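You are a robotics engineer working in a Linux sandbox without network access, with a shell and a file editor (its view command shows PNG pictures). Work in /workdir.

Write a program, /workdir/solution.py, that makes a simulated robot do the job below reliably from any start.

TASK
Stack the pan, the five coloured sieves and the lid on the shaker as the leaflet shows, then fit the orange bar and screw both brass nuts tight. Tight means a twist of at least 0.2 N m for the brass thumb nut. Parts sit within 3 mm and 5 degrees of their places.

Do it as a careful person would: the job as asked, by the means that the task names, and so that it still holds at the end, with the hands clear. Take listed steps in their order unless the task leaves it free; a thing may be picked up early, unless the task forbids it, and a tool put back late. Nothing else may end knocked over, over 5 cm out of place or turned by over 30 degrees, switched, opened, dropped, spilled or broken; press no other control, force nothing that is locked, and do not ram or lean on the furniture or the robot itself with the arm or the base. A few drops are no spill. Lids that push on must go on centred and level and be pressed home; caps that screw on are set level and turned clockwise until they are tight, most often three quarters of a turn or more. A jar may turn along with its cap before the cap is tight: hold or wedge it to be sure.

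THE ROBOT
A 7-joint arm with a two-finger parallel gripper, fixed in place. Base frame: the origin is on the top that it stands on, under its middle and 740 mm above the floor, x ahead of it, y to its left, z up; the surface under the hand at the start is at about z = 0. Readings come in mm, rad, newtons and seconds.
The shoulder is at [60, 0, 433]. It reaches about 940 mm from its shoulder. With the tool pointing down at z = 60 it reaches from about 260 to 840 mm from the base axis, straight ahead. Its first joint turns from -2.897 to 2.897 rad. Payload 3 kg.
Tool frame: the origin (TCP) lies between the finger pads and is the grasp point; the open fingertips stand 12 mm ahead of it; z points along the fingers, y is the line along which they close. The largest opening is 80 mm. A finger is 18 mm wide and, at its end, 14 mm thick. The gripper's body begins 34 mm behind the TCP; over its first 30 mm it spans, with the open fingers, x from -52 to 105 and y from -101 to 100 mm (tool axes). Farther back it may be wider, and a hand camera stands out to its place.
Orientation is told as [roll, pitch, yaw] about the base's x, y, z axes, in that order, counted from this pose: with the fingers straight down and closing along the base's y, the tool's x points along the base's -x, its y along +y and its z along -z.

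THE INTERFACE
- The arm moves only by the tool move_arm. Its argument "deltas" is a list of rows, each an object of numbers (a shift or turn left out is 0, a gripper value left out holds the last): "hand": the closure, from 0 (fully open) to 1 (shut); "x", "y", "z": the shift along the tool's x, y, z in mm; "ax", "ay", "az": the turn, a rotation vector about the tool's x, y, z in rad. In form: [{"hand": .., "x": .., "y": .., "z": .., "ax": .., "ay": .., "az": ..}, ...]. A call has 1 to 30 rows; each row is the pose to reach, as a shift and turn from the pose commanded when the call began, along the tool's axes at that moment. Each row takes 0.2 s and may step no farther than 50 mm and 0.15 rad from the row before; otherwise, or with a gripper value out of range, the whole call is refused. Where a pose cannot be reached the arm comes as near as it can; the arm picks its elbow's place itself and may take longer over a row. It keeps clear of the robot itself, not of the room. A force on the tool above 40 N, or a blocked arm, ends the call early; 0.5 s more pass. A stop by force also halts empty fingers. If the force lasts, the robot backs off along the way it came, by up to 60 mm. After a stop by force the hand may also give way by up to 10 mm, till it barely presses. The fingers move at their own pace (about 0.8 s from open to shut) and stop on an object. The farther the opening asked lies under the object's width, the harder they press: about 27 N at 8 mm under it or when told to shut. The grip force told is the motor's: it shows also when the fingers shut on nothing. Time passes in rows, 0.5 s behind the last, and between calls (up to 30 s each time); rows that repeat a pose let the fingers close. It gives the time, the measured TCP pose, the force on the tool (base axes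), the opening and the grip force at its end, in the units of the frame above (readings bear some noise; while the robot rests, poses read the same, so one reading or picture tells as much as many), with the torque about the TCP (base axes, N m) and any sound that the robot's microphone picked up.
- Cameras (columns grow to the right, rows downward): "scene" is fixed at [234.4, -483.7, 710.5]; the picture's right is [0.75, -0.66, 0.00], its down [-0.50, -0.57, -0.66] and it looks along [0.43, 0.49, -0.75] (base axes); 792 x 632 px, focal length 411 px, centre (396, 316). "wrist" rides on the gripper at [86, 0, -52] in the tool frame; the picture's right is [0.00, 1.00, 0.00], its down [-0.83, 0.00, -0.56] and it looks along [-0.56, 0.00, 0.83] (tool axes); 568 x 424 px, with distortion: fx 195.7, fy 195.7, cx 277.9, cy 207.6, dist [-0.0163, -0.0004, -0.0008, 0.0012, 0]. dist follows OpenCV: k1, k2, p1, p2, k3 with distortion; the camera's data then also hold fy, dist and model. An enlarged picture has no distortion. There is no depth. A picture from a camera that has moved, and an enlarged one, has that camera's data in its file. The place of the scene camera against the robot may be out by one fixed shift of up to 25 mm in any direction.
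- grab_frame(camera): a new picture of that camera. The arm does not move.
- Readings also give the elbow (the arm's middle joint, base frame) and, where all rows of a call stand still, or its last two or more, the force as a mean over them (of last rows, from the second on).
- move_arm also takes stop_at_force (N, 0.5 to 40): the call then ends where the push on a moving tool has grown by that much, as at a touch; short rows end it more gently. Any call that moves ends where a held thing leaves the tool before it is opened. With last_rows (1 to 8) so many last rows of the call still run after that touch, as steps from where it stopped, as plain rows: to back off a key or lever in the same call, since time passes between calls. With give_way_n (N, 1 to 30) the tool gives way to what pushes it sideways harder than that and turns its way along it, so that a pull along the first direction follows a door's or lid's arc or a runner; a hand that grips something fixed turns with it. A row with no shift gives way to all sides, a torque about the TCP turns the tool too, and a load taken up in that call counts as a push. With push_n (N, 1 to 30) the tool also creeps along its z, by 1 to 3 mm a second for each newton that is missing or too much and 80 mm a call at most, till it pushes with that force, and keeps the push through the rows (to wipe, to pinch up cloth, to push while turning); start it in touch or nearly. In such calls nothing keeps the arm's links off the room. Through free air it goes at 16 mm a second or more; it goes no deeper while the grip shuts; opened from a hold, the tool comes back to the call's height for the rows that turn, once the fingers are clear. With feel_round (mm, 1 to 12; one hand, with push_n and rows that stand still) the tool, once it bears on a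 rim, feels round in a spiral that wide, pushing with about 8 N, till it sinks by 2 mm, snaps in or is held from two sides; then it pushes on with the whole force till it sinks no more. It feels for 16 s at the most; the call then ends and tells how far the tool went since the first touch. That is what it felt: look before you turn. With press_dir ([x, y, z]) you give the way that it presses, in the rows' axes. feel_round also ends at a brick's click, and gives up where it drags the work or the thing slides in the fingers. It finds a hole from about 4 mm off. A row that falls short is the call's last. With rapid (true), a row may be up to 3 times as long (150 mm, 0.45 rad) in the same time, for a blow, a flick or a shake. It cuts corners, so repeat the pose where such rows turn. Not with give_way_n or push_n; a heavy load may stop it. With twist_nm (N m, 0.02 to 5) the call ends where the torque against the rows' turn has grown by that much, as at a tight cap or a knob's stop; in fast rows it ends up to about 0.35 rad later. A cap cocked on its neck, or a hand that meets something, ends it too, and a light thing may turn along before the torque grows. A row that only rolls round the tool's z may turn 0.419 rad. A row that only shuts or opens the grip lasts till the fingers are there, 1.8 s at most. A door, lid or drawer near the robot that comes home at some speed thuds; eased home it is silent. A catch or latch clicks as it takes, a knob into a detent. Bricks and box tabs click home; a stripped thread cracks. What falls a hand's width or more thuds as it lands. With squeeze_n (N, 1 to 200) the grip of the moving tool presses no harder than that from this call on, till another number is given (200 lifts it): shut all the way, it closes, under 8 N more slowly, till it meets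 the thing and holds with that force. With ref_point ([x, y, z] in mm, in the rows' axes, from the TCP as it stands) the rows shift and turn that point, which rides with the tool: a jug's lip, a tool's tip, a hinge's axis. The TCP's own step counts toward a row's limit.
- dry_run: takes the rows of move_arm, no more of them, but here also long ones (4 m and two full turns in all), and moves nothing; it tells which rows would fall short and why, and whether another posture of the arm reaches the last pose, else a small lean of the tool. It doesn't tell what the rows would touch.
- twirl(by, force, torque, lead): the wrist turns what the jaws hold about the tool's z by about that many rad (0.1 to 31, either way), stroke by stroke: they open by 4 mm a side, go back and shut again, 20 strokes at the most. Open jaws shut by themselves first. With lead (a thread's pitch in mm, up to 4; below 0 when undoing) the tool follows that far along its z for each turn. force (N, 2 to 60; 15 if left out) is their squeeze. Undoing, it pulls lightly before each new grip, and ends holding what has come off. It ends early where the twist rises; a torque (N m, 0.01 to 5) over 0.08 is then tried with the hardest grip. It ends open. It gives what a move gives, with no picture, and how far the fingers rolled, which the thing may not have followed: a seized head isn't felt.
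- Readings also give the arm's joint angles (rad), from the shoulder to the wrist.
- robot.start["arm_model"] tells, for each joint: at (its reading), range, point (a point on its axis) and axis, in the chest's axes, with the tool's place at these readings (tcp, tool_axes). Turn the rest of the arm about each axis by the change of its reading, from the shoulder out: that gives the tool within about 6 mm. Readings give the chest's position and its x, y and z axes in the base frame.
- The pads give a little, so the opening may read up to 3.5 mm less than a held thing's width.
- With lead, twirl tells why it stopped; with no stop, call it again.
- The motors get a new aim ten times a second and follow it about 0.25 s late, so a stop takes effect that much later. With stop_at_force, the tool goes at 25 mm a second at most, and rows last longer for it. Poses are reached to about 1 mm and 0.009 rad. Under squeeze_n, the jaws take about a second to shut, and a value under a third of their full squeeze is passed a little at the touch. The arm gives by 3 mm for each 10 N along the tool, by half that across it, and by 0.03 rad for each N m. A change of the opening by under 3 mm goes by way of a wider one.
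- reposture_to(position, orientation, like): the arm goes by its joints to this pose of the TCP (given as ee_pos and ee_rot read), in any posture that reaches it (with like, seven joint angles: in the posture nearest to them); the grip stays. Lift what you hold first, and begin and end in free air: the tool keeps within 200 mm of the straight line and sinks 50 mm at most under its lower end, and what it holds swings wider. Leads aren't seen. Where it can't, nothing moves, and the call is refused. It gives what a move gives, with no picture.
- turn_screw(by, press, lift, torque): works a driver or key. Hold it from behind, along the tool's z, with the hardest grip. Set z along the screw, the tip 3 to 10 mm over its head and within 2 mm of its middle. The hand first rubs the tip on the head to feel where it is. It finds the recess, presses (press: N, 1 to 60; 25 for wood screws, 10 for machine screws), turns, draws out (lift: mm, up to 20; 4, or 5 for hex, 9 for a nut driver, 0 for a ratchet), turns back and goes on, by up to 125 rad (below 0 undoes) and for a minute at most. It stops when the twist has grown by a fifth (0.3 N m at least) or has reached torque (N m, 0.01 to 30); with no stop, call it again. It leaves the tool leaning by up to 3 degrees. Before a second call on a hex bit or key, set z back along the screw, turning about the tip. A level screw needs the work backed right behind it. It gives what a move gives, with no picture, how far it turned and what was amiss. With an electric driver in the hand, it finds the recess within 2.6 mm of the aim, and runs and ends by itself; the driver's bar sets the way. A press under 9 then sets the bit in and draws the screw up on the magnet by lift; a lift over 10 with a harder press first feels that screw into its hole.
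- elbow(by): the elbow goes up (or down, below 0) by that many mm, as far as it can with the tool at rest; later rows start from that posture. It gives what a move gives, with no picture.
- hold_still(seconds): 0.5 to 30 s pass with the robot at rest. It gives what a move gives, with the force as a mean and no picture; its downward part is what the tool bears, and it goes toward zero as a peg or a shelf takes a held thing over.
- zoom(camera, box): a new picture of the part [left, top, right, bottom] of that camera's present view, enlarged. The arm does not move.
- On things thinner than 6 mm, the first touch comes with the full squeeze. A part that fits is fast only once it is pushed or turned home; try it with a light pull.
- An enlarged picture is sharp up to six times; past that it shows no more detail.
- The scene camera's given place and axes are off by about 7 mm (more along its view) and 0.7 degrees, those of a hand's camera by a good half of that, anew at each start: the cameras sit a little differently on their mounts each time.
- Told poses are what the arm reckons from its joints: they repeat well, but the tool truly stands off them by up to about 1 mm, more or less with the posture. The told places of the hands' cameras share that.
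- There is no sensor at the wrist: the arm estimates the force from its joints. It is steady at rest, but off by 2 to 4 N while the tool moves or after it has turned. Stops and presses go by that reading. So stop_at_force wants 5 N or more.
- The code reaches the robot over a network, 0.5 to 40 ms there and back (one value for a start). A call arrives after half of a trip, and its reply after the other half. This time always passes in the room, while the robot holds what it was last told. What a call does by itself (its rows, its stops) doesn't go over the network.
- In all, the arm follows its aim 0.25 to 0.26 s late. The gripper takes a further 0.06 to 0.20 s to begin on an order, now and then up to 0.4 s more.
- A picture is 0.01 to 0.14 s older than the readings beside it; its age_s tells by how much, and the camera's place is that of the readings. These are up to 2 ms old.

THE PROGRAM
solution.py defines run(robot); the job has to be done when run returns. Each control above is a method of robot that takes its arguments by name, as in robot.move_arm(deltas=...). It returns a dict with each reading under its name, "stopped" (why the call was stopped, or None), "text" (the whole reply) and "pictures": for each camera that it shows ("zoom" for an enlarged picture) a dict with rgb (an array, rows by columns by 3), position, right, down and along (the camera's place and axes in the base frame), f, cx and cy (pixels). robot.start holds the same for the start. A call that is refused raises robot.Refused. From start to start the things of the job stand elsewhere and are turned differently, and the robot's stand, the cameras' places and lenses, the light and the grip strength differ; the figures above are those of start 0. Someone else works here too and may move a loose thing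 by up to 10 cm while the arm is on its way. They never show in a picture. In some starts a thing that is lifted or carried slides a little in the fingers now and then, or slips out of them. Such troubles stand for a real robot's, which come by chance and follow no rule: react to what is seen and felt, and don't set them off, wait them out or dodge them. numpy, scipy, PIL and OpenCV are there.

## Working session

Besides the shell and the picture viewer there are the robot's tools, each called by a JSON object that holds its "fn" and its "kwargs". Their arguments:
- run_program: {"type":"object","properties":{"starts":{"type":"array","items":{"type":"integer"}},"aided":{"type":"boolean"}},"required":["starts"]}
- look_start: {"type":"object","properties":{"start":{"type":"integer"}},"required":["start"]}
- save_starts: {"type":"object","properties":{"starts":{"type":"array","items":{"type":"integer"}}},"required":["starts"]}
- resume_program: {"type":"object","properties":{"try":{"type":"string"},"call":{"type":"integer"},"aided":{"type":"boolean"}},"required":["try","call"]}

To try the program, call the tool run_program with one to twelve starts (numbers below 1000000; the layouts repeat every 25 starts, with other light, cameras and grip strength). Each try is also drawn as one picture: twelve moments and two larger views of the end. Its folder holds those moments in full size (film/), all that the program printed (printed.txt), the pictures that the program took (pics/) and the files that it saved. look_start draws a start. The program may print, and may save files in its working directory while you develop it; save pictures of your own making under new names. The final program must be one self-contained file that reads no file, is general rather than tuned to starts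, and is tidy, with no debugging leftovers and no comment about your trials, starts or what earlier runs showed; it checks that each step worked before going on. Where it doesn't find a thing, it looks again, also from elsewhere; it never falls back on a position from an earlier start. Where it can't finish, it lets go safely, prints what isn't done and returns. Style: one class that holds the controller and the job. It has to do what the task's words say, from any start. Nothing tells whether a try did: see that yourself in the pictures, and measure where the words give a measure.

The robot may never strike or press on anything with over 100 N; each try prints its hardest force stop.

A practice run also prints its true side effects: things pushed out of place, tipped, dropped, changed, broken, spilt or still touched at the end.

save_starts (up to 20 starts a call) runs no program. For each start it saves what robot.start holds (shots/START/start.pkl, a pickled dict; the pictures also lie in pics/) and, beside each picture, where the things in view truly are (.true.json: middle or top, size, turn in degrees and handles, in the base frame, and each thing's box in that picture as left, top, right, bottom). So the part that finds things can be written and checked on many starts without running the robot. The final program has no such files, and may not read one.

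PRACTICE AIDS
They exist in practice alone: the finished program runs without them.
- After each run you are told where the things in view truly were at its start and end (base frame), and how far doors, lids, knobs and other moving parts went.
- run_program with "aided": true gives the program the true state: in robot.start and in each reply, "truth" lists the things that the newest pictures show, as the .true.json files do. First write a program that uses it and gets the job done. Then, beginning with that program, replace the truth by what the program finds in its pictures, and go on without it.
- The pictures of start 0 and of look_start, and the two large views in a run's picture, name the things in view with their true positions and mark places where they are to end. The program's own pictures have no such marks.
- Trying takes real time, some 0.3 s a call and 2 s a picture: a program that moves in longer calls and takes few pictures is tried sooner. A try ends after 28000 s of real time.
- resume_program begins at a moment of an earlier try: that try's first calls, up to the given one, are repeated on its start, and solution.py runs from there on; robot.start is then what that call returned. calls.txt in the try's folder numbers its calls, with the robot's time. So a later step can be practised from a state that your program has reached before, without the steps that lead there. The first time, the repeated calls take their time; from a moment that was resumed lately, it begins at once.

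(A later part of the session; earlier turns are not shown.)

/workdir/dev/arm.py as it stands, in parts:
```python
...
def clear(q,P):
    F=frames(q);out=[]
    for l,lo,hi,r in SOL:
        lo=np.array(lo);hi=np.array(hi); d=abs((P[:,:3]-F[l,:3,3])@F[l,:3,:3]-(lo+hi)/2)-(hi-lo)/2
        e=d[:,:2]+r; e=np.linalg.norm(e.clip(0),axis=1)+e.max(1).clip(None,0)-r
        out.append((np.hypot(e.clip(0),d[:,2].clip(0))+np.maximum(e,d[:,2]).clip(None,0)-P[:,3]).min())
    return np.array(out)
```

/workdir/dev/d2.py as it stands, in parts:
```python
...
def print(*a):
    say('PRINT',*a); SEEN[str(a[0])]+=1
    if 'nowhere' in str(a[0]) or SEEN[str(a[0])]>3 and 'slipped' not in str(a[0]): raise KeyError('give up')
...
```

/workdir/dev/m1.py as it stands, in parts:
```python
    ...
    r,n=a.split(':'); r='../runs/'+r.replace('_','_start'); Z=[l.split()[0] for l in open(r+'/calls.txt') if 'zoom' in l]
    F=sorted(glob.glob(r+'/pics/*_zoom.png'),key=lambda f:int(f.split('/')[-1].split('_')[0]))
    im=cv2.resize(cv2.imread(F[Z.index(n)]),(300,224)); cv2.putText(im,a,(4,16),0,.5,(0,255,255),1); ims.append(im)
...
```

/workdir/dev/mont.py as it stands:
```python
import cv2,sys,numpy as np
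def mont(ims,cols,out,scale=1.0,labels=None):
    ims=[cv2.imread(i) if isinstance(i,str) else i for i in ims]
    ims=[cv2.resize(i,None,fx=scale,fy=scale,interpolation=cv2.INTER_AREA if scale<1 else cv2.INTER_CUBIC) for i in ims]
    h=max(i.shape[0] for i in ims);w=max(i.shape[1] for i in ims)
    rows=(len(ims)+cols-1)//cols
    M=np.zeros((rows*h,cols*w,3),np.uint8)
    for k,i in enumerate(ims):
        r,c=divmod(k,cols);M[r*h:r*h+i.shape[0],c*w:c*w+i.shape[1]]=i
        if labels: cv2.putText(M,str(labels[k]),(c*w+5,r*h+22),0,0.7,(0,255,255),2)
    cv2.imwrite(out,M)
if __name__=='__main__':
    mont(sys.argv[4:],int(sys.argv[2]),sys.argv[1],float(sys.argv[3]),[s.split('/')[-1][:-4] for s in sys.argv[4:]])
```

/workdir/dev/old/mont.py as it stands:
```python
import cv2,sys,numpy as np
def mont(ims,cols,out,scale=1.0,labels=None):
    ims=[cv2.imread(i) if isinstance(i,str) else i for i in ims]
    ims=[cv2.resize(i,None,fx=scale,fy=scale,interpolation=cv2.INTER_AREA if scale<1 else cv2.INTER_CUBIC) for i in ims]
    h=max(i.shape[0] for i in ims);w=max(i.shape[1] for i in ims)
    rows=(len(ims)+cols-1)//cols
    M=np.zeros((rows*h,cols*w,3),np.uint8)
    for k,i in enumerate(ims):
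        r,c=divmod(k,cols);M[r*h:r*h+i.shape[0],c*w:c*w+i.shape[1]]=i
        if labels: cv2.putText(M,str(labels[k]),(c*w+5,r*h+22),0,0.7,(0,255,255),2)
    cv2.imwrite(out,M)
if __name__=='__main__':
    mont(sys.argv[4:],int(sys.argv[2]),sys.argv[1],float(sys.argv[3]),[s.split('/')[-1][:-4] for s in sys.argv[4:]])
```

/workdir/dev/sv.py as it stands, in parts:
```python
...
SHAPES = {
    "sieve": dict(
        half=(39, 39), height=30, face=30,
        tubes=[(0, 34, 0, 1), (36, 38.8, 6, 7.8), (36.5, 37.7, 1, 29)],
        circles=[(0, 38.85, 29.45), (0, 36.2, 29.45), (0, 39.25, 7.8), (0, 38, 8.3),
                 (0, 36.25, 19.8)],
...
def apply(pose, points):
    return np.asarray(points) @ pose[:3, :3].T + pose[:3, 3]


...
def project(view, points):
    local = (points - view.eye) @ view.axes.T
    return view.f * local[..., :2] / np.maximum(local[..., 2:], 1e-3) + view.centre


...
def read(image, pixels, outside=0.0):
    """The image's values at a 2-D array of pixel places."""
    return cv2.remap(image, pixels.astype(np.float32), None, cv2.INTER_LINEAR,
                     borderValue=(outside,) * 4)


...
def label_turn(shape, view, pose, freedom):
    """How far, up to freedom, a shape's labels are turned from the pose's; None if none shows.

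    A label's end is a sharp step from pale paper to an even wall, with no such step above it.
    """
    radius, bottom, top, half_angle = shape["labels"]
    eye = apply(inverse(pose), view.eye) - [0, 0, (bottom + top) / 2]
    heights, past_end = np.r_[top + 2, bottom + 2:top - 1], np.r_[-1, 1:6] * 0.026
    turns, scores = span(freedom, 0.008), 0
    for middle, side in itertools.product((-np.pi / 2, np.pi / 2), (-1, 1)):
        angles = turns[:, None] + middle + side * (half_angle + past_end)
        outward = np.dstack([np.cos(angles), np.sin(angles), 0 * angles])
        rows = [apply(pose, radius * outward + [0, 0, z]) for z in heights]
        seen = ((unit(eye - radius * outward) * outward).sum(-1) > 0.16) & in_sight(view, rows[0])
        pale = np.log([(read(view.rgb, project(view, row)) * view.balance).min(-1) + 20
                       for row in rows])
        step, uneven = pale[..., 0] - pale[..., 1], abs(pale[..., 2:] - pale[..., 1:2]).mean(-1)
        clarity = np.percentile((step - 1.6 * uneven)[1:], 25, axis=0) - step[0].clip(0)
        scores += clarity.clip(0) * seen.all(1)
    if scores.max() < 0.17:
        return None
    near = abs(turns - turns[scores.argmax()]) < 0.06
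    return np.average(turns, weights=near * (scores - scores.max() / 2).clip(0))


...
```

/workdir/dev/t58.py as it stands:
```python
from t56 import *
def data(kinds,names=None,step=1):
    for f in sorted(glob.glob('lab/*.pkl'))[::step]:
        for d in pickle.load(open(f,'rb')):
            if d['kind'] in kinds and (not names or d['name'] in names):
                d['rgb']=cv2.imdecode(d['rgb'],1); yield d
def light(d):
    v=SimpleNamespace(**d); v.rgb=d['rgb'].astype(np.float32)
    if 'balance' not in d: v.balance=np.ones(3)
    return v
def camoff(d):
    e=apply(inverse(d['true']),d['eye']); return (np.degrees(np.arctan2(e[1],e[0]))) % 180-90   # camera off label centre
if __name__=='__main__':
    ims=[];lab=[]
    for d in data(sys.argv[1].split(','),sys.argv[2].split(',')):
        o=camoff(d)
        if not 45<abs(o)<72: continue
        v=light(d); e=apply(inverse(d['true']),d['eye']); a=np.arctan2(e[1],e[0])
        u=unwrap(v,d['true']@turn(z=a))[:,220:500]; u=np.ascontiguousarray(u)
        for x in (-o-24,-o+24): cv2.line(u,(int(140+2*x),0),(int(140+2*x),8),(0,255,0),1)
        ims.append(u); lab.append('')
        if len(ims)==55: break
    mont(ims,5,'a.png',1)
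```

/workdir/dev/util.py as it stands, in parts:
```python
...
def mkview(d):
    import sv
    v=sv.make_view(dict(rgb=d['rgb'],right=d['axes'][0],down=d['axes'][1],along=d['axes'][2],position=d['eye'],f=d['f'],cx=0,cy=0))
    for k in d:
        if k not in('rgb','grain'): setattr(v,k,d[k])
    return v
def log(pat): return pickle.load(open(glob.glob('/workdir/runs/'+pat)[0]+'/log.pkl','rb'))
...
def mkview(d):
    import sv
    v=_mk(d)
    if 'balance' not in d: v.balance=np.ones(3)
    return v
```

{"fn": "run_program", "kwargs": {"starts": [600,601,602,603,604,605,606,607,608,609,610,611]}}

```text
start 600: the program ran to its end; ended at 656 s after 493 calls; force stops 0; side effects: none; picture: runs/068_start600/film.png
truly, at the start (base frame, mm): sieve pan middle [783.0, -360.0, 15.0], turned -37.0 degrees; blue sieve middle [342.0, -127.0, 15.0], turned -66.0 degrees; green sieve middle [471.0, -380.0, 15.0], turned 76.0 degrees; yellow sieve middle [466.0, -35.0, 15.0], turned -47.0 degrees; red sieve middle [368.0, -300.0, 15.0], turned -70.0 degrees; black sieve middle [359.0, 67.0, 15.0], turned -6.0 degrees; sieve lid middle [684.0, -278.0, 14.0], turned -150.0 degrees; clamp bar middle [587.0, -116.0, 6.0], turned -73.0 degrees; brass thumb nut middle [592.0, -399.0, 7.0], turned -113.0 degrees; brass thumb nut middle [630.0, -445.0, 7.0], turned -101.0 degrees; sieve leaflet middle [715.0, 40.0, 133.0], turned -41.0 degrees
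truly, at the end (base frame, mm): sieve pan middle [506.0, -215.0, 51.0], turned 136.0 degrees; blue sieve middle [505.0, -216.0, 75.0], turned 135.0 degrees; green sieve middle [505.0, -216.0, 99.0], turned 135.0 degrees; yellow sieve middle [506.0, -216.0, 123.0], turned 132.0 degrees; red sieve middle [505.0, -216.0, 147.0], turned -45.0 degrees; black sieve middle [505.0, -216.0, 171.0], turned -45.0 degrees; sieve lid middle [505.0, -215.0, 194.0], turned -150.0 degrees; clamp bar middle [506.0, -216.0, 214.0], turned -45.0 degrees; brass thumb nut middle [453.0, -163.0, 227.0], turned -95.0 degrees; brass thumb nut middle [558.0, -268.0, 227.0], turned -92.0 degrees; sieve leaflet middle [715.0, 40.0, 133.0], turned -41.0 degrees; bearing bar middle [772.0, -468.0, 15.0], turned -45.0 degrees
Setback: the pan slipped out of the fingers
The stack is built and clamped.

start 601: the program ran to its end; ended at 671 s after 508 calls; force stops 0; side effects: none; picture: runs/068_start601/film.png
truly, at the start (base frame, mm): sieve pan middle [745.0, 299.0, 15.0], turned 146.0 degrees; blue sieve middle [270.0, 64.0, 15.0], turned -22.0 degrees; green sieve middle [601.0, 167.0, 15.0], turned 74.0 degrees; yellow sieve middle [465.0, 68.0, 15.0], turned -18.0 degrees; red sieve middle [284.0, 285.0, 15.0], turned -4.0 degrees; black sieve middle [148.0, 306.0, 15.0], turned 172.0 degrees; sieve lid middle [618.0, 329.0, 14.0], turned 59.0 degrees; clamp bar middle [453.0, 366.0, 6.0], turned -15.0 degrees; brass thumb nut middle [742.0, 96.0, 7.0], turned 76.0 degrees; brass thumb nut middle [613.0, 78.0, 7.0], turned -135.0 degrees; sieve leaflet middle [464.0, 540.0, 133.0], turned -4.0 degrees
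truly, at the end (base frame, mm): sieve pan middle [460.0, 204.0, 51.0], turned -179.0 degrees; blue sieve middle [461.0, 205.0, 75.0], turned 0.0 degrees; green sieve middle [461.0, 205.0, 99.0], turned 0.0 degrees; yellow sieve middle [460.0, 205.0, 123.0], turned 0.0 degrees; red sieve middle [461.0, 205.0, 147.0], turned 0.0 degrees; black sieve middle [461.0, 205.0, 171.0], turned 0.0 degrees; sieve lid middle [461.0, 204.0, 194.0], turned 59.0 degrees; clamp bar middle [460.0, 204.0, 214.0], turned 0.0 degrees; brass thumb nut middle [386.0, 205.0, 227.0], turned 89.0 degrees; brass thumb nut middle [534.0, 205.0, 227.0], turned -171.0 degrees; sieve leaflet middle [464.0, 540.0, 133.0], turned -4.0 degrees; bearing bar middle [827.0, 215.0, 15.0], turned 0.0 degrees
Setback: the blue isn't where it was seen
Setback: the blue slipped out of the fingers
Setback: the blue slipped out of the fingers
The stack is built and clamped.

start 602: the program ran to its end; ended at 2128 s after 2250 calls; force stops 0; side effects: sv nut0 on the floor; picture: runs/068_start602/film.png
truly, at the start (base frame, mm): sieve pan middle [740.0, -318.0, 15.0], turned -134.0 degrees; blue sieve middle [225.0, 31.0, 15.0], turned -63.0 degrees; green sieve middle [609.0, -359.0, 15.0], turned -97.0 degrees; yellow sieve middle [442.0, 24.0, 15.0], turned -169.0 degrees; red sieve middle [307.0, -156.0, 15.0], turned -22.0 degrees; black sieve middle [401.0, 179.0, 15.0], turned 12.0 degrees; sieve lid middle [660.0, -220.0, 14.0], turned 114.0 degrees; clamp bar middle [552.0, -99.0, 6.0], turned -45.0 degrees; brass thumb nut middle [474.0, -351.0, 7.0], turned 106.0 degrees; brass thumb nut middle [569.0, -180.0, 7.0], turned 69.0 degrees
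truly, at the end (base frame, mm): sieve pan middle [470.0, -180.0, 51.0], turned -45.0 degrees; blue sieve middle [470.0, -180.0, 75.0], turned -45.0 degrees; green sieve middle [471.0, -181.0, 99.0], turned 135.0 degrees; yellow sieve middle [470.0, -181.0, 123.0], turned 135.0 degrees; red sieve middle [470.0, -180.0, 147.0], turned -45.0 degrees; black sieve middle [470.0, -181.0, 171.0], turned -45.0 degrees; sieve lid middle [471.0, -180.0, 194.0], turned 129.0 degrees; clamp bar middle [470.0, -181.0, 214.0], turned -45.0 degrees; brass thumb nut middle [418.0, -128.0, 227.0], turned -90.0 degrees
Setback: the nut slipped out of the fingers
Setback: the nut is nowhere to be seen
Setback: the nut is nowhere to be seen
Setback: the nut is nowhere to be seen
Setback: the nut is nowhere to be seen
Setback: the nut is nowhere to be seen
Setback: the nut is nowhere to be seen
Setback: the nut is nowhere to be seen
Setback: the nut is nowhere to be seen
Setback: the nut is nowhere to be seen
Setback: the nut is nowhere to be seen
Setback: the nut is nowhere to be seen
Setback: the nut is nowhere to be seen
Not done: the nut isn't fitted.

start 603: the program ran to its end; ended at 659 s after 496 calls; force stops 0; side effects: none; picture: runs/068_start603/film.png
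truly, at the start (base frame, mm): sieve pan middle [817.0, -204.0, 15.0], turned -125.0 degrees; blue sieve middle [206.0, 18.0, 15.0], turned -104.0 degrees; green sieve middle [495.0, -363.0, 15.0], turned 135.0 degrees; yellow sieve middle [424.0, 77.0, 15.0], turned -109.0 degrees; red sieve middle [352.0, -38.0, 15.0], turned -62.0 degrees; black sieve middle [341.0, -210.0, 15.0], turned 51.0 degrees; sieve lid middle [658.0, -324.0, 14.0], turned 128.0 degrees; clamp bar middle [545.0, -68.0, 6.0], turned 0.0 degrees; brass thumb nut middle [602.0, -385.0, 7.0], turned 96.0 degrees; brass thumb nut middle [663.0, -147.0, 7.0], turned -34.0 degrees
truly, at the end (base frame, mm): sieve pan middle [471.0, -180.0, 51.0], turned -44.0 degrees; blue sieve middle [470.0, -180.0, 75.0], turned -45.0 degrees; green sieve middle [471.0, -180.0, 99.0], turned 134.0 degrees; yellow sieve middle [471.0, -180.0, 123.0], turned -45.0 degrees; red sieve middle [470.0, -180.0, 147.0], turned 135.0 degrees; black sieve middle [470.0, -180.0, 171.0], turned 135.0 degrees; sieve lid middle [471.0, -181.0, 194.0], turned 127.0 degrees; clamp bar middle [469.0, -180.0, 214.0], turned -45.0 degrees; brass thumb nut middle [418.0, -128.0, 227.0], turned 101.0 degrees; brass thumb nut middle [523.0, -233.0, 227.0], turned -45.0 degrees; bearing bar middle [737.0, -433.0, 15.0], turned -45.0 degrees; sieve leaflet middle [677.0, 93.0, 133.0], turned -40.0 degrees
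Setback: the fingers didn't close on the bar
The stack is built and clamped.

start 604: the program ran to its end; ended at 811 s after 596 calls; force stops 0; side effects: none; picture: runs/068_start604/film.png
truly, at the start (base frame, mm): sieve pan middle [656.0, -262.0, 15.0], turned 130.0 degrees; blue sieve middle [224.0, -12.0, 15.0], turned -100.0 degrees; green sieve middle [457.0, -389.0, 15.0], turned -21.0 degrees; yellow sieve middle [373.0, -292.0, 15.0], turned -139.0 degrees; red sieve middle [293.0, -186.0, 15.0], turned 179.0 degrees; black sieve middle [327.0, 111.0, 15.0], turned 165.0 degrees; sieve lid middle [568.0, -430.0, 14.0], turned 46.0 degrees; clamp bar middle [448.0, -24.0, 6.0], turned -21.0 degrees; brass thumb nut middle [605.0, -152.0, 7.0], turned 29.0 degrees; brass thumb nut middle [714.0, -189.0, 7.0], turned -69.0 degrees
truly, at the end (base frame, mm): sieve pan middle [471.0, -180.0, 51.0], turned 135.0 degrees; blue sieve middle [471.0, -181.0, 75.0], turned 135.0 degrees; green sieve middle [471.0, -180.0, 99.0], turned 135.0 degrees; yellow sieve middle [471.0, -181.0, 123.0], turned 135.0 degrees; red sieve middle [470.0, -180.0, 147.0], turned 135.0 degrees; black sieve middle [471.0, -181.0, 171.0], turned 135.0 degrees; sieve lid middle [471.0, -180.0, 194.0], turned 60.0 degrees; clamp bar middle [470.0, -180.0, 214.0], turned -45.0 degrees; brass thumb nut middle [523.0, -233.0, 227.0], turned 14.0 degrees; brass thumb nut middle [418.0, -128.0, 227.0], turned -96.0 degrees; sieve leaflet middle [718.0, 64.0, 133.0], turned -47.0 degrees; bearing bar middle [737.0, -433.0, 15.0], turned -45.0 degrees
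Setback: the pan slipped out of the fingers
Setback: the blue slipped out of the fingers
Setback: the green isn't where it was seen
The stack is built and clamped.

start 605: the program ran to its end; ended at 613 s after 468 calls; force stops 0; side effects: none; picture: runs/068_start605/film.png
truly, at the start (base frame, mm): sieve pan middle [750.0, 258.0, 15.0], turned 9.0 degrees; blue sieve middle [233.0, 109.0, 15.0], turned -36.0 degrees; green sieve middle [576.0, 79.0, 15.0], turned 68.0 degrees; yellow sieve middle [324.0, 335.0, 15.0], turned 124.0 degrees; red sieve middle [432.0, 17.0, 15.0], turned -89.0 degrees; black sieve middle [203.0, 266.0, 15.0], turned -89.0 degrees; sieve lid middle [627.0, 220.0, 14.0], turned 17.0 degrees; clamp bar middle [478.0, 345.0, 6.0], turned -36.0 degrees; brass thumb nut middle [766.0, 23.0, 7.0], turned 129.0 degrees; brass thumb nut middle [723.0, 373.0, 7.0], turned -150.0 degrees; sieve leaflet middle [478.0, 526.0, 133.0], turned 1.0 degrees
truly, at the end (base frame, mm): sieve pan middle [460.0, 205.0, 51.0], turned 0.0 degrees; blue sieve middle [460.0, 205.0, 75.0], turned 180.0 degrees; green sieve middle [460.0, 205.0, 99.0], turned 0.0 degrees; yellow sieve middle [461.0, 205.0, 123.0], turned -180.0 degrees; red sieve middle [461.0, 205.0, 147.0], turned 180.0 degrees; black sieve middle [460.0, 205.0, 171.0], turned 180.0 degrees; sieve lid middle [460.0, 205.0, 194.0], turned -28.0 degrees; clamp bar middle [460.0, 205.0, 214.0], turned 0.0 degrees; brass thumb nut middle [534.0, 205.0, 227.0], turned 137.0 degrees; brass thumb nut middle [386.0, 205.0, 227.0], turned -173.0 degrees; sieve leaflet middle [478.0, 526.0, 133.0], turned 1.0 degrees; bearing bar middle [827.0, 215.0, 15.0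], turned 0.0 degrees
Setback: the nut slipped out of the fingers
The stack is built and clamped.

start 606: the program ran to its end; ended at 697 s after 535 calls; force stops 0; side effects: none; picture: runs/068_start606/film.png
truly, at the start (base frame, mm): sieve pan middle [284.0, -763.0, 15.0], turned -78.0 degrees; blue sieve middle [16.0, -456.0, 15.0], turned -30.0 degrees; green sieve middle [-7.0, -658.0, 15.0], turned -68.0 degrees; yellow sieve middle [296.0, -292.0, 15.0], turned 86.0 degrees; red sieve middle [27.0, -311.0, 15.0], turned 134.0 degrees; black sieve middle [187.0, -273.0, 15.0], turned -85.0 degrees; sieve lid middle [260.0, -628.0, 14.0], turned -54.0 degrees; clamp bar middle [293.0, -461.0, 6.0], turned -70.0 degrees; brass thumb nut middle [78.0, -783.0, 7.0], turned 125.0 degrees; brass thumb nut middle [161.0, -616.0, 7.0], turned -43.0 degrees; sieve leaflet middle [482.0, -426.0, 133.0], turned -90.0 degrees
truly, at the end (base frame, mm): sieve pan middle [155.0, -460.0, 51.0], turned 90.0 degrees; blue sieve middle [155.0, -460.0, 75.0], turned -90.0 degrees; green sieve middle [155.0, -460.0, 99.0], turned -90.0 degrees; yellow sieve middle [155.0, -460.0, 123.0], turned 91.0 degrees; red sieve middle [155.0, -460.0, 147.0], turned 90.0 degrees; black sieve middle [155.0, -461.0, 171.0], turned -90.0 degrees; sieve lid middle [155.0, -461.0, 194.0], turned -53.0 degrees; clamp bar middle [155.0, -460.0, 214.0], turned -90.0 degrees; brass thumb nut middle [155.0, -534.0, 227.0], turned 92.0 degrees; brass thumb nut middle [155.0, -386.0, 227.0], turned -80.0 degrees; sieve leaflet middle [482.0, -426.0, 133.0], turned -90.0 degrees; bearing bar middle [165.0, -827.0, 15.0], turned -90.0 degrees
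The stack is built and clamped.

start 607: the program ran to its end; ended at 720 s after 561 calls; force stops 0; side effects: none; picture: runs/068_start607/film.png
truly, at the start (base frame, mm): sieve pan middle [710.0, -347.0, 15.0], turned -34.0 degrees; blue sieve middle [239.0, -32.0, 15.0], turned -100.0 degrees; green sieve middle [449.0, -457.0, 15.0], turned -138.0 degrees; yellow sieve middle [419.0, 56.0, 15.0], turned -77.0 degrees; red sieve middle [553.0, -69.0, 15.0], turned -19.0 degrees; black sieve middle [292.0, 115.0, 15.0], turned -67.0 degrees; sieve lid middle [652.0, -203.0, 14.0], turned 47.0 degrees; clamp bar middle [327.0, -176.0, 6.0], turned 123.0 degrees; brass thumb nut middle [606.0, -341.0, 7.0], turned 27.0 degrees; brass thumb nut middle [525.0, -310.0, 7.0], turned 158.0 degrees
truly, at the end (base frame, mm): sieve pan middle [470.0, -180.0, 51.0], turned -45.0 degrees; blue sieve middle [470.0, -181.0, 75.0], turned -45.0 degrees; green sieve middle [470.0, -181.0, 99.0], turned -45.0 degrees; yellow sieve middle [470.0, -180.0, 123.0], turned -45.0 degrees; red sieve middle [471.0, -180.0, 147.0], turned -45.0 degrees; black sieve middle [470.0, -180.0, 171.0], turned 135.0 degrees; sieve lid middle [471.0, -180.0, 194.0], turned 79.0 degrees; clamp bar middle [470.0, -180.0, 214.0], turned 135.0 degrees; brass thumb nut middle [523.0, -233.0, 227.0], turned 13.0 degrees; brass thumb nut middle [418.0, -128.0, 227.0], turned 177.0 degrees; sieve leaflet middle [711.0, 23.0, 133.0], turned -42.0 degrees; bearing bar middle [737.0, -433.0, 15.0], turned -45.0 degrees
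Setback: the black slipped out of the fingers
Setback: the lid slipped out of the fingers
The stack is built and clamped.

start 608: the program ran to its end; ended at 697 s after 505 calls; force stops 0; side effects: none; picture: runs/068_start608/film.png
truly, at the start (base frame, mm): sieve pan middle [728.0, -313.0, 15.0], turned 137.0 degrees; blue sieve middle [218.0, -33.0, 15.0], turned -68.0 degrees; green sieve middle [609.0, -380.0, 15.0], turned -60.0 degrees; yellow sieve middle [410.0, 13.0, 15.0], turned -18.0 degrees; red sieve middle [294.0, -222.0, 15.0], turned 51.0 degrees; black sieve middle [295.0, 107.0, 15.0], turned 114.0 degrees; sieve lid middle [613.0, -229.0, 14.0], turned -46.0 degrees; clamp bar middle [420.0, -351.0, 6.0], turned 140.0 degrees; brass thumb nut middle [688.0, -120.0, 7.0], turned -56.0 degrees; brass thumb nut middle [581.0, -295.0, 7.0], turned 137.0 degrees; sieve leaflet middle [730.0, 22.0, 133.0], turned -45.0 degrees
truly, at the end (base frame, mm): sieve pan middle [470.0, -181.0, 51.0], turned 135.0 degrees; blue sieve middle [470.0, -181.0, 75.0], turned 134.0 degrees; green sieve middle [470.0, -181.0, 99.0], turned 135.0 degrees; yellow sieve middle [471.0, -181.0, 123.0], turned -49.0 degrees; red sieve middle [471.0, -181.0, 147.0], turned -45.0 degrees; black sieve middle [471.0, -180.0, 171.0], turned -45.0 degrees; sieve lid middle [470.0, -180.0, 194.0], turned -76.0 degrees; clamp bar middle [470.0, -182.0, 214.0], turned 135.0 degrees; brass thumb nut middle [523.0, -233.0, 227.0], turned -94.0 degrees; brass thumb nut middle [418.0, -128.0, 227.0], turned 113.0 degrees; sieve leaflet middle [730.0, 22.0, 133.0], turned -45.0 degrees; bearing bar middle [737.0, -433.0, 15.0], turned -45.0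 degrees
Setback: the yellow doesn't sit in its place
The stack is built and clamped.

start 609: the program ran to its end; ended at 628 s after 455 calls; force stops 0; side effects: none; picture: runs/068_start609/film.png
truly, at the start (base frame, mm): sieve pan middle [598.0, -329.0, 15.0], turned 139.0 degrees; blue sieve middle [302.0, -87.0, 15.0], turned -77.0 degrees; green sieve middle [471.0, -383.0, 15.0], turned 5.0 degrees; yellow sieve middle [459.0, 13.0, 15.0], turned -69.0 degrees; red sieve middle [371.0, -295.0, 15.0], turned -113.0 degrees; black sieve middle [329.0, 129.0, 15.0], turned -18.0 degrees; sieve lid middle [721.0, -288.0, 14.0], turned 49.0 degrees; clamp bar middle [574.0, -103.0, 6.0], turned 104.0 degrees; brass thumb nut middle [516.0, -467.0, 7.0], turned -107.0 degrees; brass thumb nut middle [653.0, -487.0, 7.0], turned 83.0 degrees; sieve leaflet middle [685.0, 38.0, 133.0], turned -46.0 degrees
truly, at the end (base frame, mm): sieve pan middle [470.0, -180.0, 51.0], turned 135.0 degrees; blue sieve middle [470.0, -181.0, 75.0], turned 135.0 degrees; green sieve middle [471.0, -181.0, 99.0], turned -45.0 degrees; yellow sieve middle [470.0, -181.0, 123.0], turned -45.0 degrees; red sieve middle [470.0, -180.0, 147.0], turned -45.0 degrees; black sieve middle [471.0, -180.0, 171.0], turned -45.0 degrees; sieve lid middle [471.0, -180.0, 194.0], turned 50.0 degrees; clamp bar middle [470.0, -180.0, 214.0], turned 135.0 degrees; brass thumb nut middle [418.0, -128.0, 227.0], turned -104.0 degrees; brass thumb nut middle [523.0, -233.0, 227.0], turned 72.0 degrees; sieve leaflet middle [685.0, 38.0, 133.0], turned -46.0 degrees; bearing bar middle [737.0, -433.0, 15.0], turned -45.0 degrees
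Setback: the pan isn't where it was seen
Setback: there is no clear way for the arm
The stack is built and clamped.

start 610: the program ran to its end; ended at 1291 s after 1222 calls; force stops 0; side effects: none; picture: runs/068_start610/film.png
truly, at the start (base frame, mm): sieve pan middle [654.0, -397.0, 15.0], turned -65.0 degrees; blue sieve middle [248.0, 35.0, 15.0], turned -59.0 degrees; green sieve middle [682.0, -227.0, 15.0], turned -49.0 degrees; yellow sieve middle [409.0, -34.0, 15.0], turned -11.0 degrees; red sieve middle [399.0, -287.0, 15.0], turned -37.0 degrees; black sieve middle [358.0, 131.0, 15.0], turned 72.0 degrees; sieve lid middle [463.0, -421.0, 14.0], turned 142.0 degrees; clamp bar middle [579.0, -83.0, 6.0], turned -46.0 degrees; brass thumb nut middle [850.0, -224.0, 7.0], turned -85.0 degrees; brass thumb nut middle [783.0, -353.0, 7.0], turned 87.0 degrees; sieve leaflet middle [713.0, 64.0, 133.0], turned -46.0 degrees
truly, at the end (base frame, mm): sieve pan middle [470.0, -180.0, 51.0], turned -45.0 degrees; blue sieve middle [470.0, -180.0, 75.0], turned -45.0 degrees; green sieve middle [471.0, -180.0, 99.0], turned 135.0 degrees; yellow sieve middle [470.0, -180.0, 123.0], turned 135.0 degrees; red sieve middle [470.0, -180.0, 147.0], turned -45.0 degrees; black sieve middle [471.0, -180.0, 171.0], turned -45.0 degrees; sieve lid middle [471.0, -181.0, 194.0], turned 172.0 degrees; clamp bar middle [470.0, -181.0, 214.0], turned -45.0 degrees; brass thumb nut middle [523.0, -233.0, 227.0], turned -23.0 degrees; brass thumb nut middle [418.0, -128.0, 227.0], turned -179.0 degrees; sieve leaflet middle [713.0, 64.0, 133.0], turned -46.0 degrees; bearing bar middle [741.0, -438.0, 15.0], turned -53.0 degrees
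Setback: the blue slipped out of the fingers
Setback: the green isn't where it was seen
Setback: the nut slipped out of the fingers
Setback: the hand met something on its way to the nut
Setback: the hand met something on its way to the nut
Setback: the hand met something on its way to the nut
Setback: the hand met something on its way to the nut
Setback: the hand met something on its way to the nut
Setback: the hand met something on its way to the nut
Setback: the hand met something on its way to the nut
Setback: the hand met something on its way to the nut
The stack is built and clamped.

start 611: the program ran to its end; ended at 606 s after 456 calls; force stops 0; side effects: none; picture: runs/068_start611/film.png
truly, at the start (base frame, mm): sieve pan middle [764.0, -349.0, 15.0], turned 60.0 degrees; blue sieve middle [221.0, -41.0, 15.0], turned -88.0 degrees; green sieve middle [509.0, -522.0, 15.0], turned -23.0 degrees; yellow sieve middle [461.0, 10.0, 15.0], turned -38.0 degrees; red sieve middle [355.0, -125.0, 15.0], turned -5.0 degrees; black sieve middle [413.0, 144.0, 15.0], turned 131.0 degrees; sieve lid middle [671.0, -281.0, 14.0], turned -40.0 degrees; clamp bar middle [580.0, -117.0, 6.0], turned -62.0 degrees; brass thumb nut middle [707.0, -457.0, 7.0], turned 76.0 degrees; brass thumb nut middle [625.0, -510.0, 7.0], turned -121.0 degrees; sieve leaflet middle [748.0, -33.0, 133.0], turned -47.0 degrees
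truly, at the end (base frame, mm): sieve pan middle [505.0, -216.0, 51.0], turned 135.0 degrees; blue sieve middle [506.0, -216.0, 75.0], turned -45.0 degrees; green sieve middle [506.0, -216.0, 99.0], turned 135.0 degrees; yellow sieve middle [506.0, -215.0, 123.0], turned -45.0 degrees; red sieve middle [505.0, -215.0, 147.0], turned 135.0 degrees; black sieve middle [505.0, -215.0, 171.0], turned -45.0 degrees; sieve lid middle [505.0, -216.0, 194.0], turned -10.0 degrees; clamp bar middle [506.0, -216.0, 214.0], turned -45.0 degrees; brass thumb nut middle [453.0, -163.0, 227.0], turned -123.0 degrees; brass thumb nut middle [558.0, -268.0, 227.0], turned -130.0 degrees; sieve leaflet middle [748.0, -33.0, 133.0], turned -47.0 degrees; bearing bar middle [772.0, -468.0, 15.0], turned -45.0 degrees
The stack is built and clamped.
```

```bash
cd /workdir/dev; cat m1.py; ls ../runs/068_start608/pics | grep png | tr '\n' ' ' | sed 's/_zoom.png//g' | cut -c1-700; echo; ls ../runs/068_start600/pics | grep png | tr '\n' ' ' | sed 's/_zoom.png//g' | cut -c1-700; echo; cat ../runs/068_start608/pics/$(ls ../runs/068_start608/pics | grep json | sed -n 30p) | tr -d '\n ' | cut -c1-400; echo; grep -h 'yellow.*LAB' ../runs/06[157]_*/out.txt | grep 'deliver' | awk '{print $(NF-2)}' | sort -n | awk '{a[NR]=$1} END{print NR,a[1],a[2],a[3],a[NR-2],a[NR-1],a[NR]}'
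```

```text
import sys,cv2,numpy as np,glob
ims=[]
for a in sys.argv[1:]:
    r,n=a.split(':'); r='../runs/'+r.replace('_','_start'); Z=[l.split()[0] for l in open(r+'/calls.txt') if 'zoom' in l]
    F=sorted(glob.glob(r+'/pics/*_zoom.png'),key=lambda f:int(f.split('/')[-1].split('_')[0]))
    im=cv2.resize(cv2.imread(F[Z.index(n)]),(300,224)); cv2.putText(im,a,(4,16),0,.5,(0,255,255),1); ims.append(im)
while len(ims)%4: ims.append(ims[0]*0)
cv2.imwrite('a.png',np.vstack([np.hstack(ims[i:i+4]) for i in range(0,len(ims),4)]))
000_scene.png 000_wrist.png 001_scene.png 002 005 008 011 013 015 019 021 023 025 029 031 032 033 034 035 036 039 042 047 052 054 061 065 071 075 080 083 092 097 101 108 110 117 121 124 128 132 136 138 144 148 153 156 160 167 170 176 179 184 185 186 187 188 189 192 193 194 195 196 197 199 200 201 202 203 204 207 208 209 210 211 212 217 220 224 229 232 234 241 244 248 251 256 261 263 270 273 278 283 288 290 296 300 304 308 311 313 320 323 327 344 346 353 356 452 455 474 476 482 485 552 

000_scene.png 000_wrist.png 001_scene.png 002 005 008 010 013 015 018 021 023 025 029 031 032 033 034 035 036 040 044 048 057 058 059 060 061 062 065 068 072 080 088 092 096 100 103 109 113 118 123 127 132 134 141 144 147 151 155 159 161 167 171 175 178 181 185 191 193 200 203 207 210 214 217 220 226 229 234 237 241 248 250 256 260 265 269 274 276 282 285 291 295 303 305 311 314 319 336 338 344 347 414 419 431 433 439 442 539 

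{"position":[307.9,-92.6,43.4],"right":[-0.7985,-0.602,-0.0038],"down":[-0.3201,0.4191,0.8496],"along":[-0.5099,0.6797,-0.5274],"f":339.1,"cx":53.9,"cy":144.4,"age_s":0.1}

146 -2.2 -2.2 -2.1 3.0 3.6 3.8
```

```bash
cd /workdir/dev; grep 'LAB' ../runs/06[157]_*/out.txt | grep 'deliver' | awk '{v=$(NF-2); if (v>2.2||v<-2.2) print}' | cut -c8-190 | head -14; python - <<'E'
import cv2
from mont import mont
ims=[];lab=[]
for r,ks in (('608',(167,170,176,179,192,193)),('600',(178,181,185,191,193,200))):
    for k in ks: ims.append(cv2.imread(f'../runs/068_start{r}/pics/{k}_zoom.png')); lab.append(f'{r} {k}')
mont([cv2.resize(i,(568,424)) for i in ims],4,'a.png',0.7,lab)
E
```

```text
/061_start512/out.txt: 340.9   meas 76 measure_held/deliver black q0.90 (2.1,-125.4,185.9|z -0.007,0.012,1.0|x -180) d [-1.6  0.2 -0.1] LAB -2.3 -> 177.9
/061_start513/out.txt:  61.2   meas 20 measure_held/deliver pan q0.87 (0.2,-125.7,67.0|z -0.002,0.006,1.0|x -180) d [-0.4  0.5  0. ] LAB -4.2 -> 175.9
/061_start513/out.txt:  99.1   meas 27 measure_held/deliver blue q0.91 (-3.2,123.7,90.2|z 0.049,0.009,1.0|x 0) d [-3.6 -0.8 -0. ] LAB -2.5 -> -2.5
/061_start513/out.txt: 198.0   meas 48 measure_held/deliver red q0.93 (1.0,-126.9,158.3|z 0.005,0.008,1.0|x 180) d [-0.8  1.3 -3.7] LAB -3.3 -> 176.3
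/061_start513/out.txt: 236.4   meas 56 measure_held/lower_onto/deliver black q0.88 (-0.7,-0.2,178.0|z 0.001,-0.002,1.0|x 2) d [-2.   3.3 -2.6] LAB -4.6 -> -2.8
/061_start514/out.txt: 186.7   meas 44 measure_held/deliver yellow q0.97 (-0.4,-126.0,137.0|z -0.005,-0.001,1.0|x 0) d [-0.3 -0.9 -0.6] LAB 3.6 -> 3.7
/061_start516/out.txt: 240.4   meas 95 measure_held/deliver blue q0.93 (-1.9,-124.4,90.4|z 0.008,-0.006,1.0|x -0) d [-1.7  0.8  0.2] LAB 2.8 -> 2.7
/061_start516/out.txt: 305.7   meas 109 measure_held/deliver yellow q0.98 (0.7,-125.2,137.9|z 0.005,0.003,1.0|x 180) d [-0.5  0.2 -0.2] LAB 3.0 -> -177.0
/061_start519/out.txt: 109.0   meas 33 measure_held/deliver blue q0.93 (-3.8,124.3,89.6|z 0.068,0.013,1.0|x 0) d [-3.9 -1.  -0.3] LAB -2.4 -> -2.3
/061_start519/out.txt: 184.4   meas 49 measure_held/lower_onto/deliver yellow q0.99 (-0.4,-0.3,108.1|z 0.001,-0.001,1.0|x -180) d [ 0.4  0.2 -0.2] LAB 3.8 -> -176.1
/061_start519/out.txt: 222.1   meas 58 measure_held/lower_onto/deliver red q0.96 (-0.8,-0.0,132.1|z 0.000,-0.002,1.0|x 0) d [-0.4 -0.1  0. ] LAB 3.4 -> 3.7
/061_start519/out.txt: 265.2   meas 65 measure_held/deliver black q0.91 (-0.6,-124.9,186.1|z 0.001,-0.001,1.0|x -180) d [ 0.4 -0.4 -0. ] LAB 3.3 -> -176.4
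/061_start521/out.txt:  99.7   meas 32 measure_held/lower_onto/deliver pan q0.91 (0.3,0.3,65.2|z -0.003,-0.004,1.0|x 0) d [ 0.4 -0.1 -0.4] LAB -3.9 -> -3.7
/061_start521/out.txt: 384.1   meas 92 measure_held/deliver red q0.94 (0.7,-124.8,156.7|z -0.001,-0.001,1.0|x 180) d [-0.6  0.1 -6. ] LAB 4.0 -> -176.1
```

View /workdir/dev/a.png

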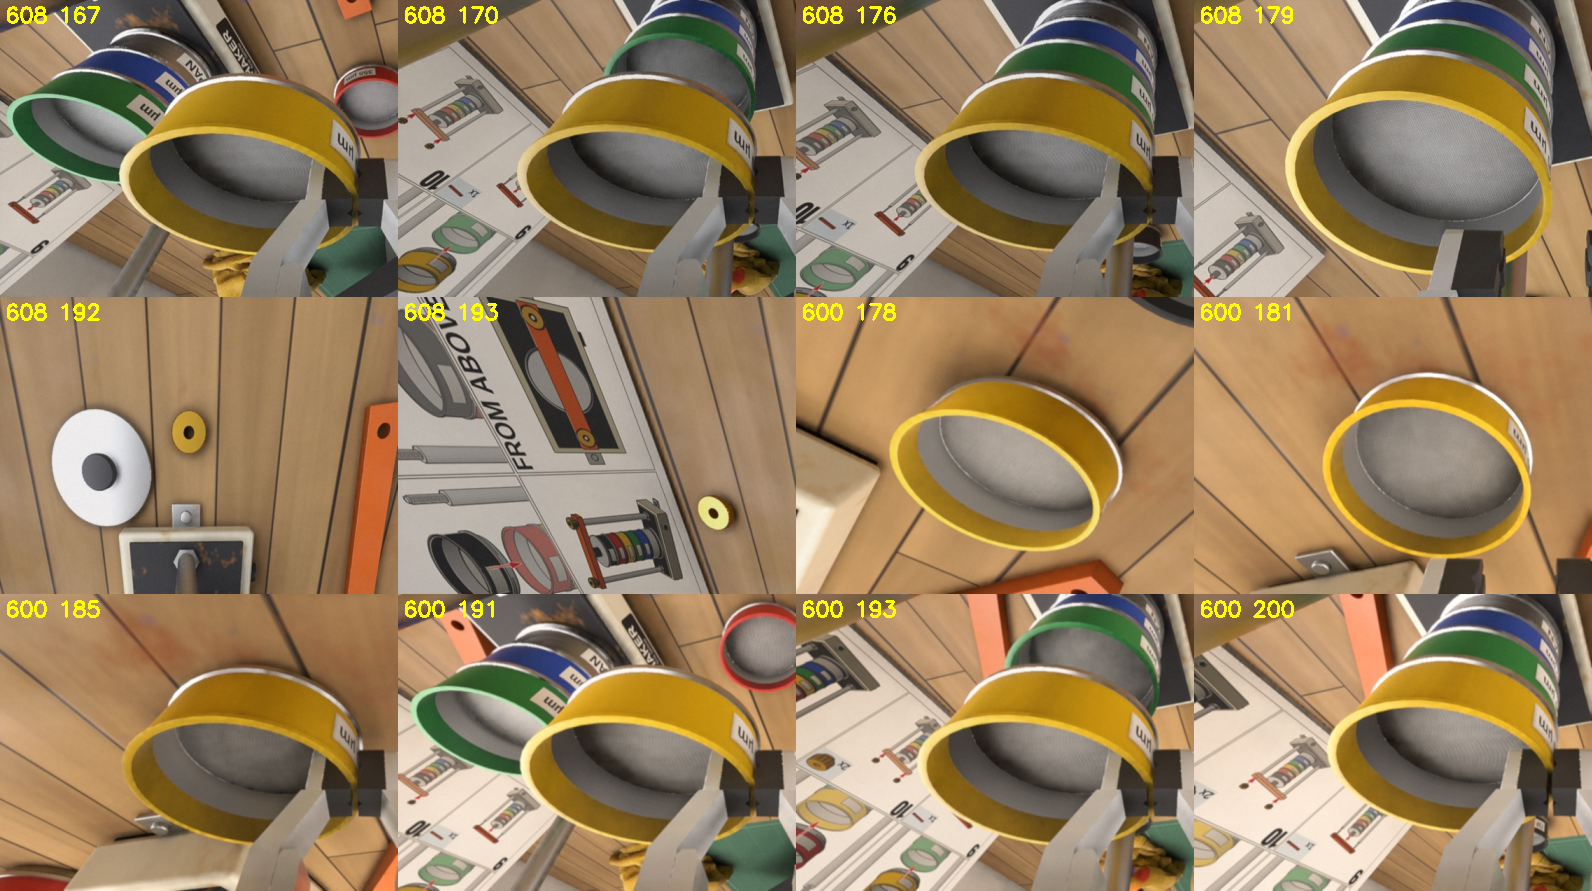

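```bash
cd /workdir/dev; cat t65.py; cat > t69.py <<'E'
from sv import *
from util import *
import inspect,sv
src=inspect.getsource(sv.label_turn).replace("        scores += clarity","        DBG.append((middle,side,turns,clarity,seen.all(1),step,uneven))\n        scores += clarity")
DBG=[]; exec(src)
ims=[];lab=[]
for r,ks in (('061_start514',(44,45)),('061_start519',(48,49,58,65))):
    S,L=log(r)
    for k in ks:
        d=L[k]; v=mkview(d); DBG.clear(); a=label_turn(SHAPES['sieve'],v,d['pose'],.3)
        print(r,k,d['name'],round(np.degrees(a),1))
        for m,s,t,c,seen,step,un in DBG:
            if (c*seen).max()>.1:
                w=slice(32,52); print('  ',round(m,1),s); print('   t',np.degrees(t[w])); print('   c',(c*seen)[w]); print('   above',step[0][w])
                A=m+s*.425+np.linspace(-.3,.3,300); Z=np.linspace(30,6,300)
                P=np.dstack([38.35*np.cos(A)[None].repeat(300,0),38.35*np.sin(A)[None].repeat(300,0),Z[:,None].repeat(300,1)])
                ims.append(read(v.rgb,project(v,apply(d['pose'],P)))[...,::-1].astype(np.uint8).copy()); lab.append(f'{k} {m:.1f} {s}')
mont(ims,5,'a.png',.8,lab)
E
python t69.py
```

```text
from t58 import *
for r in sorted(glob.glob('/workdir/runs/%s_start*'%sys.argv[1])):
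    s=int(r.split('start')[1]); S,L=pickle.load(open(r+'/log.pkl','rb')); T=truth(s); out=[]
    for d in L:
        nm=d.get('name')
        if nm in T and d['tag'][0]=='read_labels' and np.hypot(*(d['expected'][:2,3]-T[nm]['centre'][:2]))<4:
            d['true']=shift(*d['pose'][:3,3])@turn(z=np.radians(T[nm]['yaw'])); t=label_turn(SHAPES['sieve'],light(d),d['true'],1.65)
            out.append('%s q%.2f off%.0f:%s'%(nm[:3],d['quality'],camoff(d),None if t is None else '%.1f'%np.degrees(t)))
    print(s,' | '.join(out))
061_start514 44 yellow 3.6
   -1.6 -1
   t [-2.71 -2.26 -1.81 -1.36 -0.9  -0.45  0.    0.45  0.9   1.36  1.81  2.26  2.71  3.17  3.62  4.07  4.52  4.98  5.43  5.88]
   c [-0.13 -0.09 -0.05 -0.05 -0.07 -0.11 -0.1  -0.09 -0.25 -0.09  0.24  0.76  1.37  1.5   1.64  1.72  1.15  0.25 -1.4  -2.59]
   above [0.07 0.03 0.01 0.03 0.03 0.05 0.07 0.05 0.06 0.06 0.03 0.07 0.03 0.06 0.07 0.09 0.07 0.06 0.05 0.08]
061_start514 45 yellow 0.1
   -1.6 -1
   t [-2.71 -2.26 -1.81 -1.36 -0.9  -0.45  0.    0.45  0.9   1.36  1.81  2.26  2.71  3.17  3.62  4.07  4.52  4.98  5.43  5.88]
   c [-0.1  -0.03  0.08  0.65  1.26  1.38  1.65  1.67  1.35  0.33 -1.26 -2.53 -2.7  -2.72 -2.74 -2.5  -2.15 -2.22 -2.94 -3.02]
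   above [ 0.03  0.04  0.1   0.11  0.06  0.12  0.08  0.05  0.    0.04  0.06  0.09  0.06  0.07  0.09 -0.01 -0.02 -0.03 -0.02 -0.03]
061_start519 48 yellow 0.1
   1.6 -1
   t [-2.71 -2.26 -1.81 -1.36 -0.9  -0.45  0.    0.45  0.9   1.36  1.81  2.26  2.71  3.17  3.62  4.07  4.52  4.98  5.43  5.88]
   c [-0.14 -0.13  0.11  0.41  0.86  1.07  1.25  1.24  1.12  0.41 -0.58 -1.63 -2.24 -2.27 -2.22 -2.25 -2.03 -1.9  -1.92 -2.08]
   above [ 0.05  0.07 -0.02 -0.02 -0.05  0.01  0.02  0.16  0.11  0.1   0.06  0.1   0.14  0.11  0.1   0.2   0.12  0.13  0.1   0.1 ]
061_start519 49 yellow 3.8
   1.6 -1
   t [-2.71 -2.26 -1.81 -1.36 -0.9  -0.45  0.    0.45  0.9   1.36  1.81  2.26  2.71  3.17  3.62  4.07  4.52  4.98  5.43  5.88]
   c [-0.17 -0.18 -0.17 -0.11 -0.11 -0.08 -0.09 -0.05 -0.16 -0.18  0.08  0.39  0.71  0.9   1.17  1.26  0.91  0.22 -0.72 -1.55]
   above [ 0.13  0.04 -0.06 -0.03 -0.1  -0.07 -0.02 -0.02  0.09  0.15  0.12  0.1   0.18  0.12  0.1   0.09  0.08  0.14  0.18  0.09]
061_start519 58 red 3.4
   -1.6 -1
   t [-2.71 -2.26 -1.81 -1.36 -0.9  -0.45  0.    0.45  0.9   1.36  1.81  2.26  2.71  3.17  3.62  4.07  4.52  4.98  5.43  5.88]
   c [-0.17 -0.25 -0.08 -0.09 -0.15 -0.12 -0.17 -0.07 -0.09 -0.12  0.24  0.7   1.02  1.13  1.12  1.17  0.73 -0.43 -1.38 -1.91]
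   above [ 0.03  0.09 -0.01 -0.11 -0.07 -0.02  0.12 -0.05 -0.    0.06  0.02  0.02 -0.01 -0.02  0.09  0.03  0.08  0.17  0.09  0.11]
061_start519 65 black 3.3
   1.6 -1
   t [-2.71 -2.26 -1.81 -1.36 -0.9  -0.45  0.    0.45  0.9   1.36  1.81  2.26  2.71  3.17  3.62  4.07  4.52  4.98  5.43  5.88]
   c [-0.13 -0.11 -0.1  -0.12 -0.11 -0.09 -0.08 -0.19 -0.21 -0.13  0.45  0.84  1.07  1.11  1.21  1.16  0.57 -0.67 -1.66 -1.95]
   above [ 0.05  0.03  0.05  0.04  0.01  0.01 -0.02  0.01  0.03  0.04 -0.03 -0.05 -0.01  0.04 -0.05  0.03  0.01  0.04  0.12  0.08]
```

View /workdir/dev/a.png

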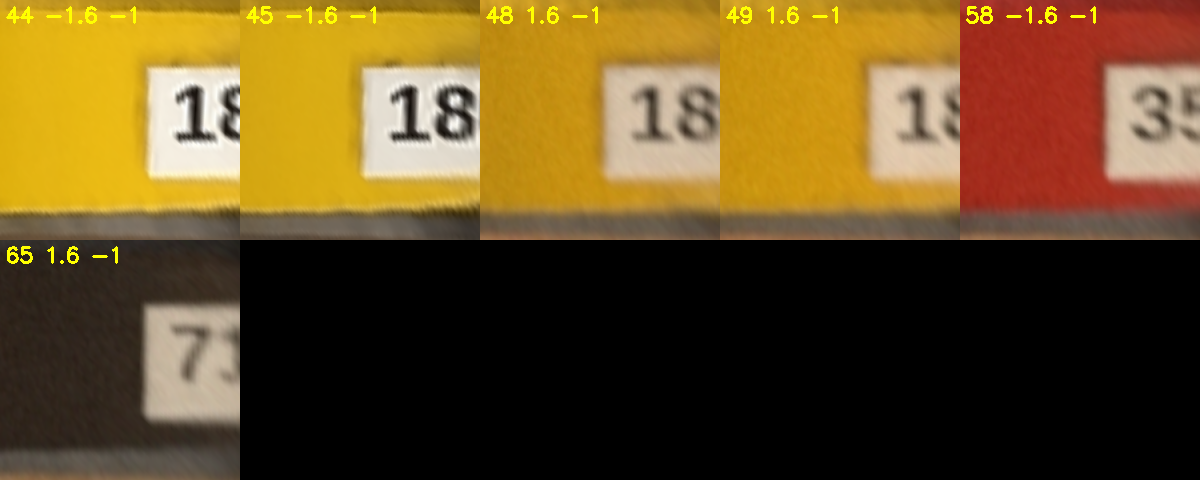

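```bash
cd /workdir/dev; grep -h 'LAB' ../runs/06[157]_*/out.txt | awk '$4=="deliver" && $NF!="NOLAB"{v=$NF; v=(v+450)%180-90; print v}' | sort -n | awk '{a[NR]=$1} END{print NR,a[1],a[2],a[3],a[NR-2],a[NR-1],a[NR]}'; python - <<'E'
L=[l.split() for l in open('../runs/068_start610/calls.txt')]
k=[L[i][0] for i in range(2,len(L)-1) if L[i][3]=='zoom' and L[i-1][3]=='reposture_to' and L[i+1][3]=='move_arm' and float(L[i][1])>480]
print(k)
import os; os.system('python m1.py '+' '.join('068_610:'+x for x in k[:12]))
E
```

```text
216 -1 -0.6 -0.6 0.6 0.6 0.9
['445', '501', '551', '601', '759', '809', '859', '909', '959', '1117', '1137', '1147']
```

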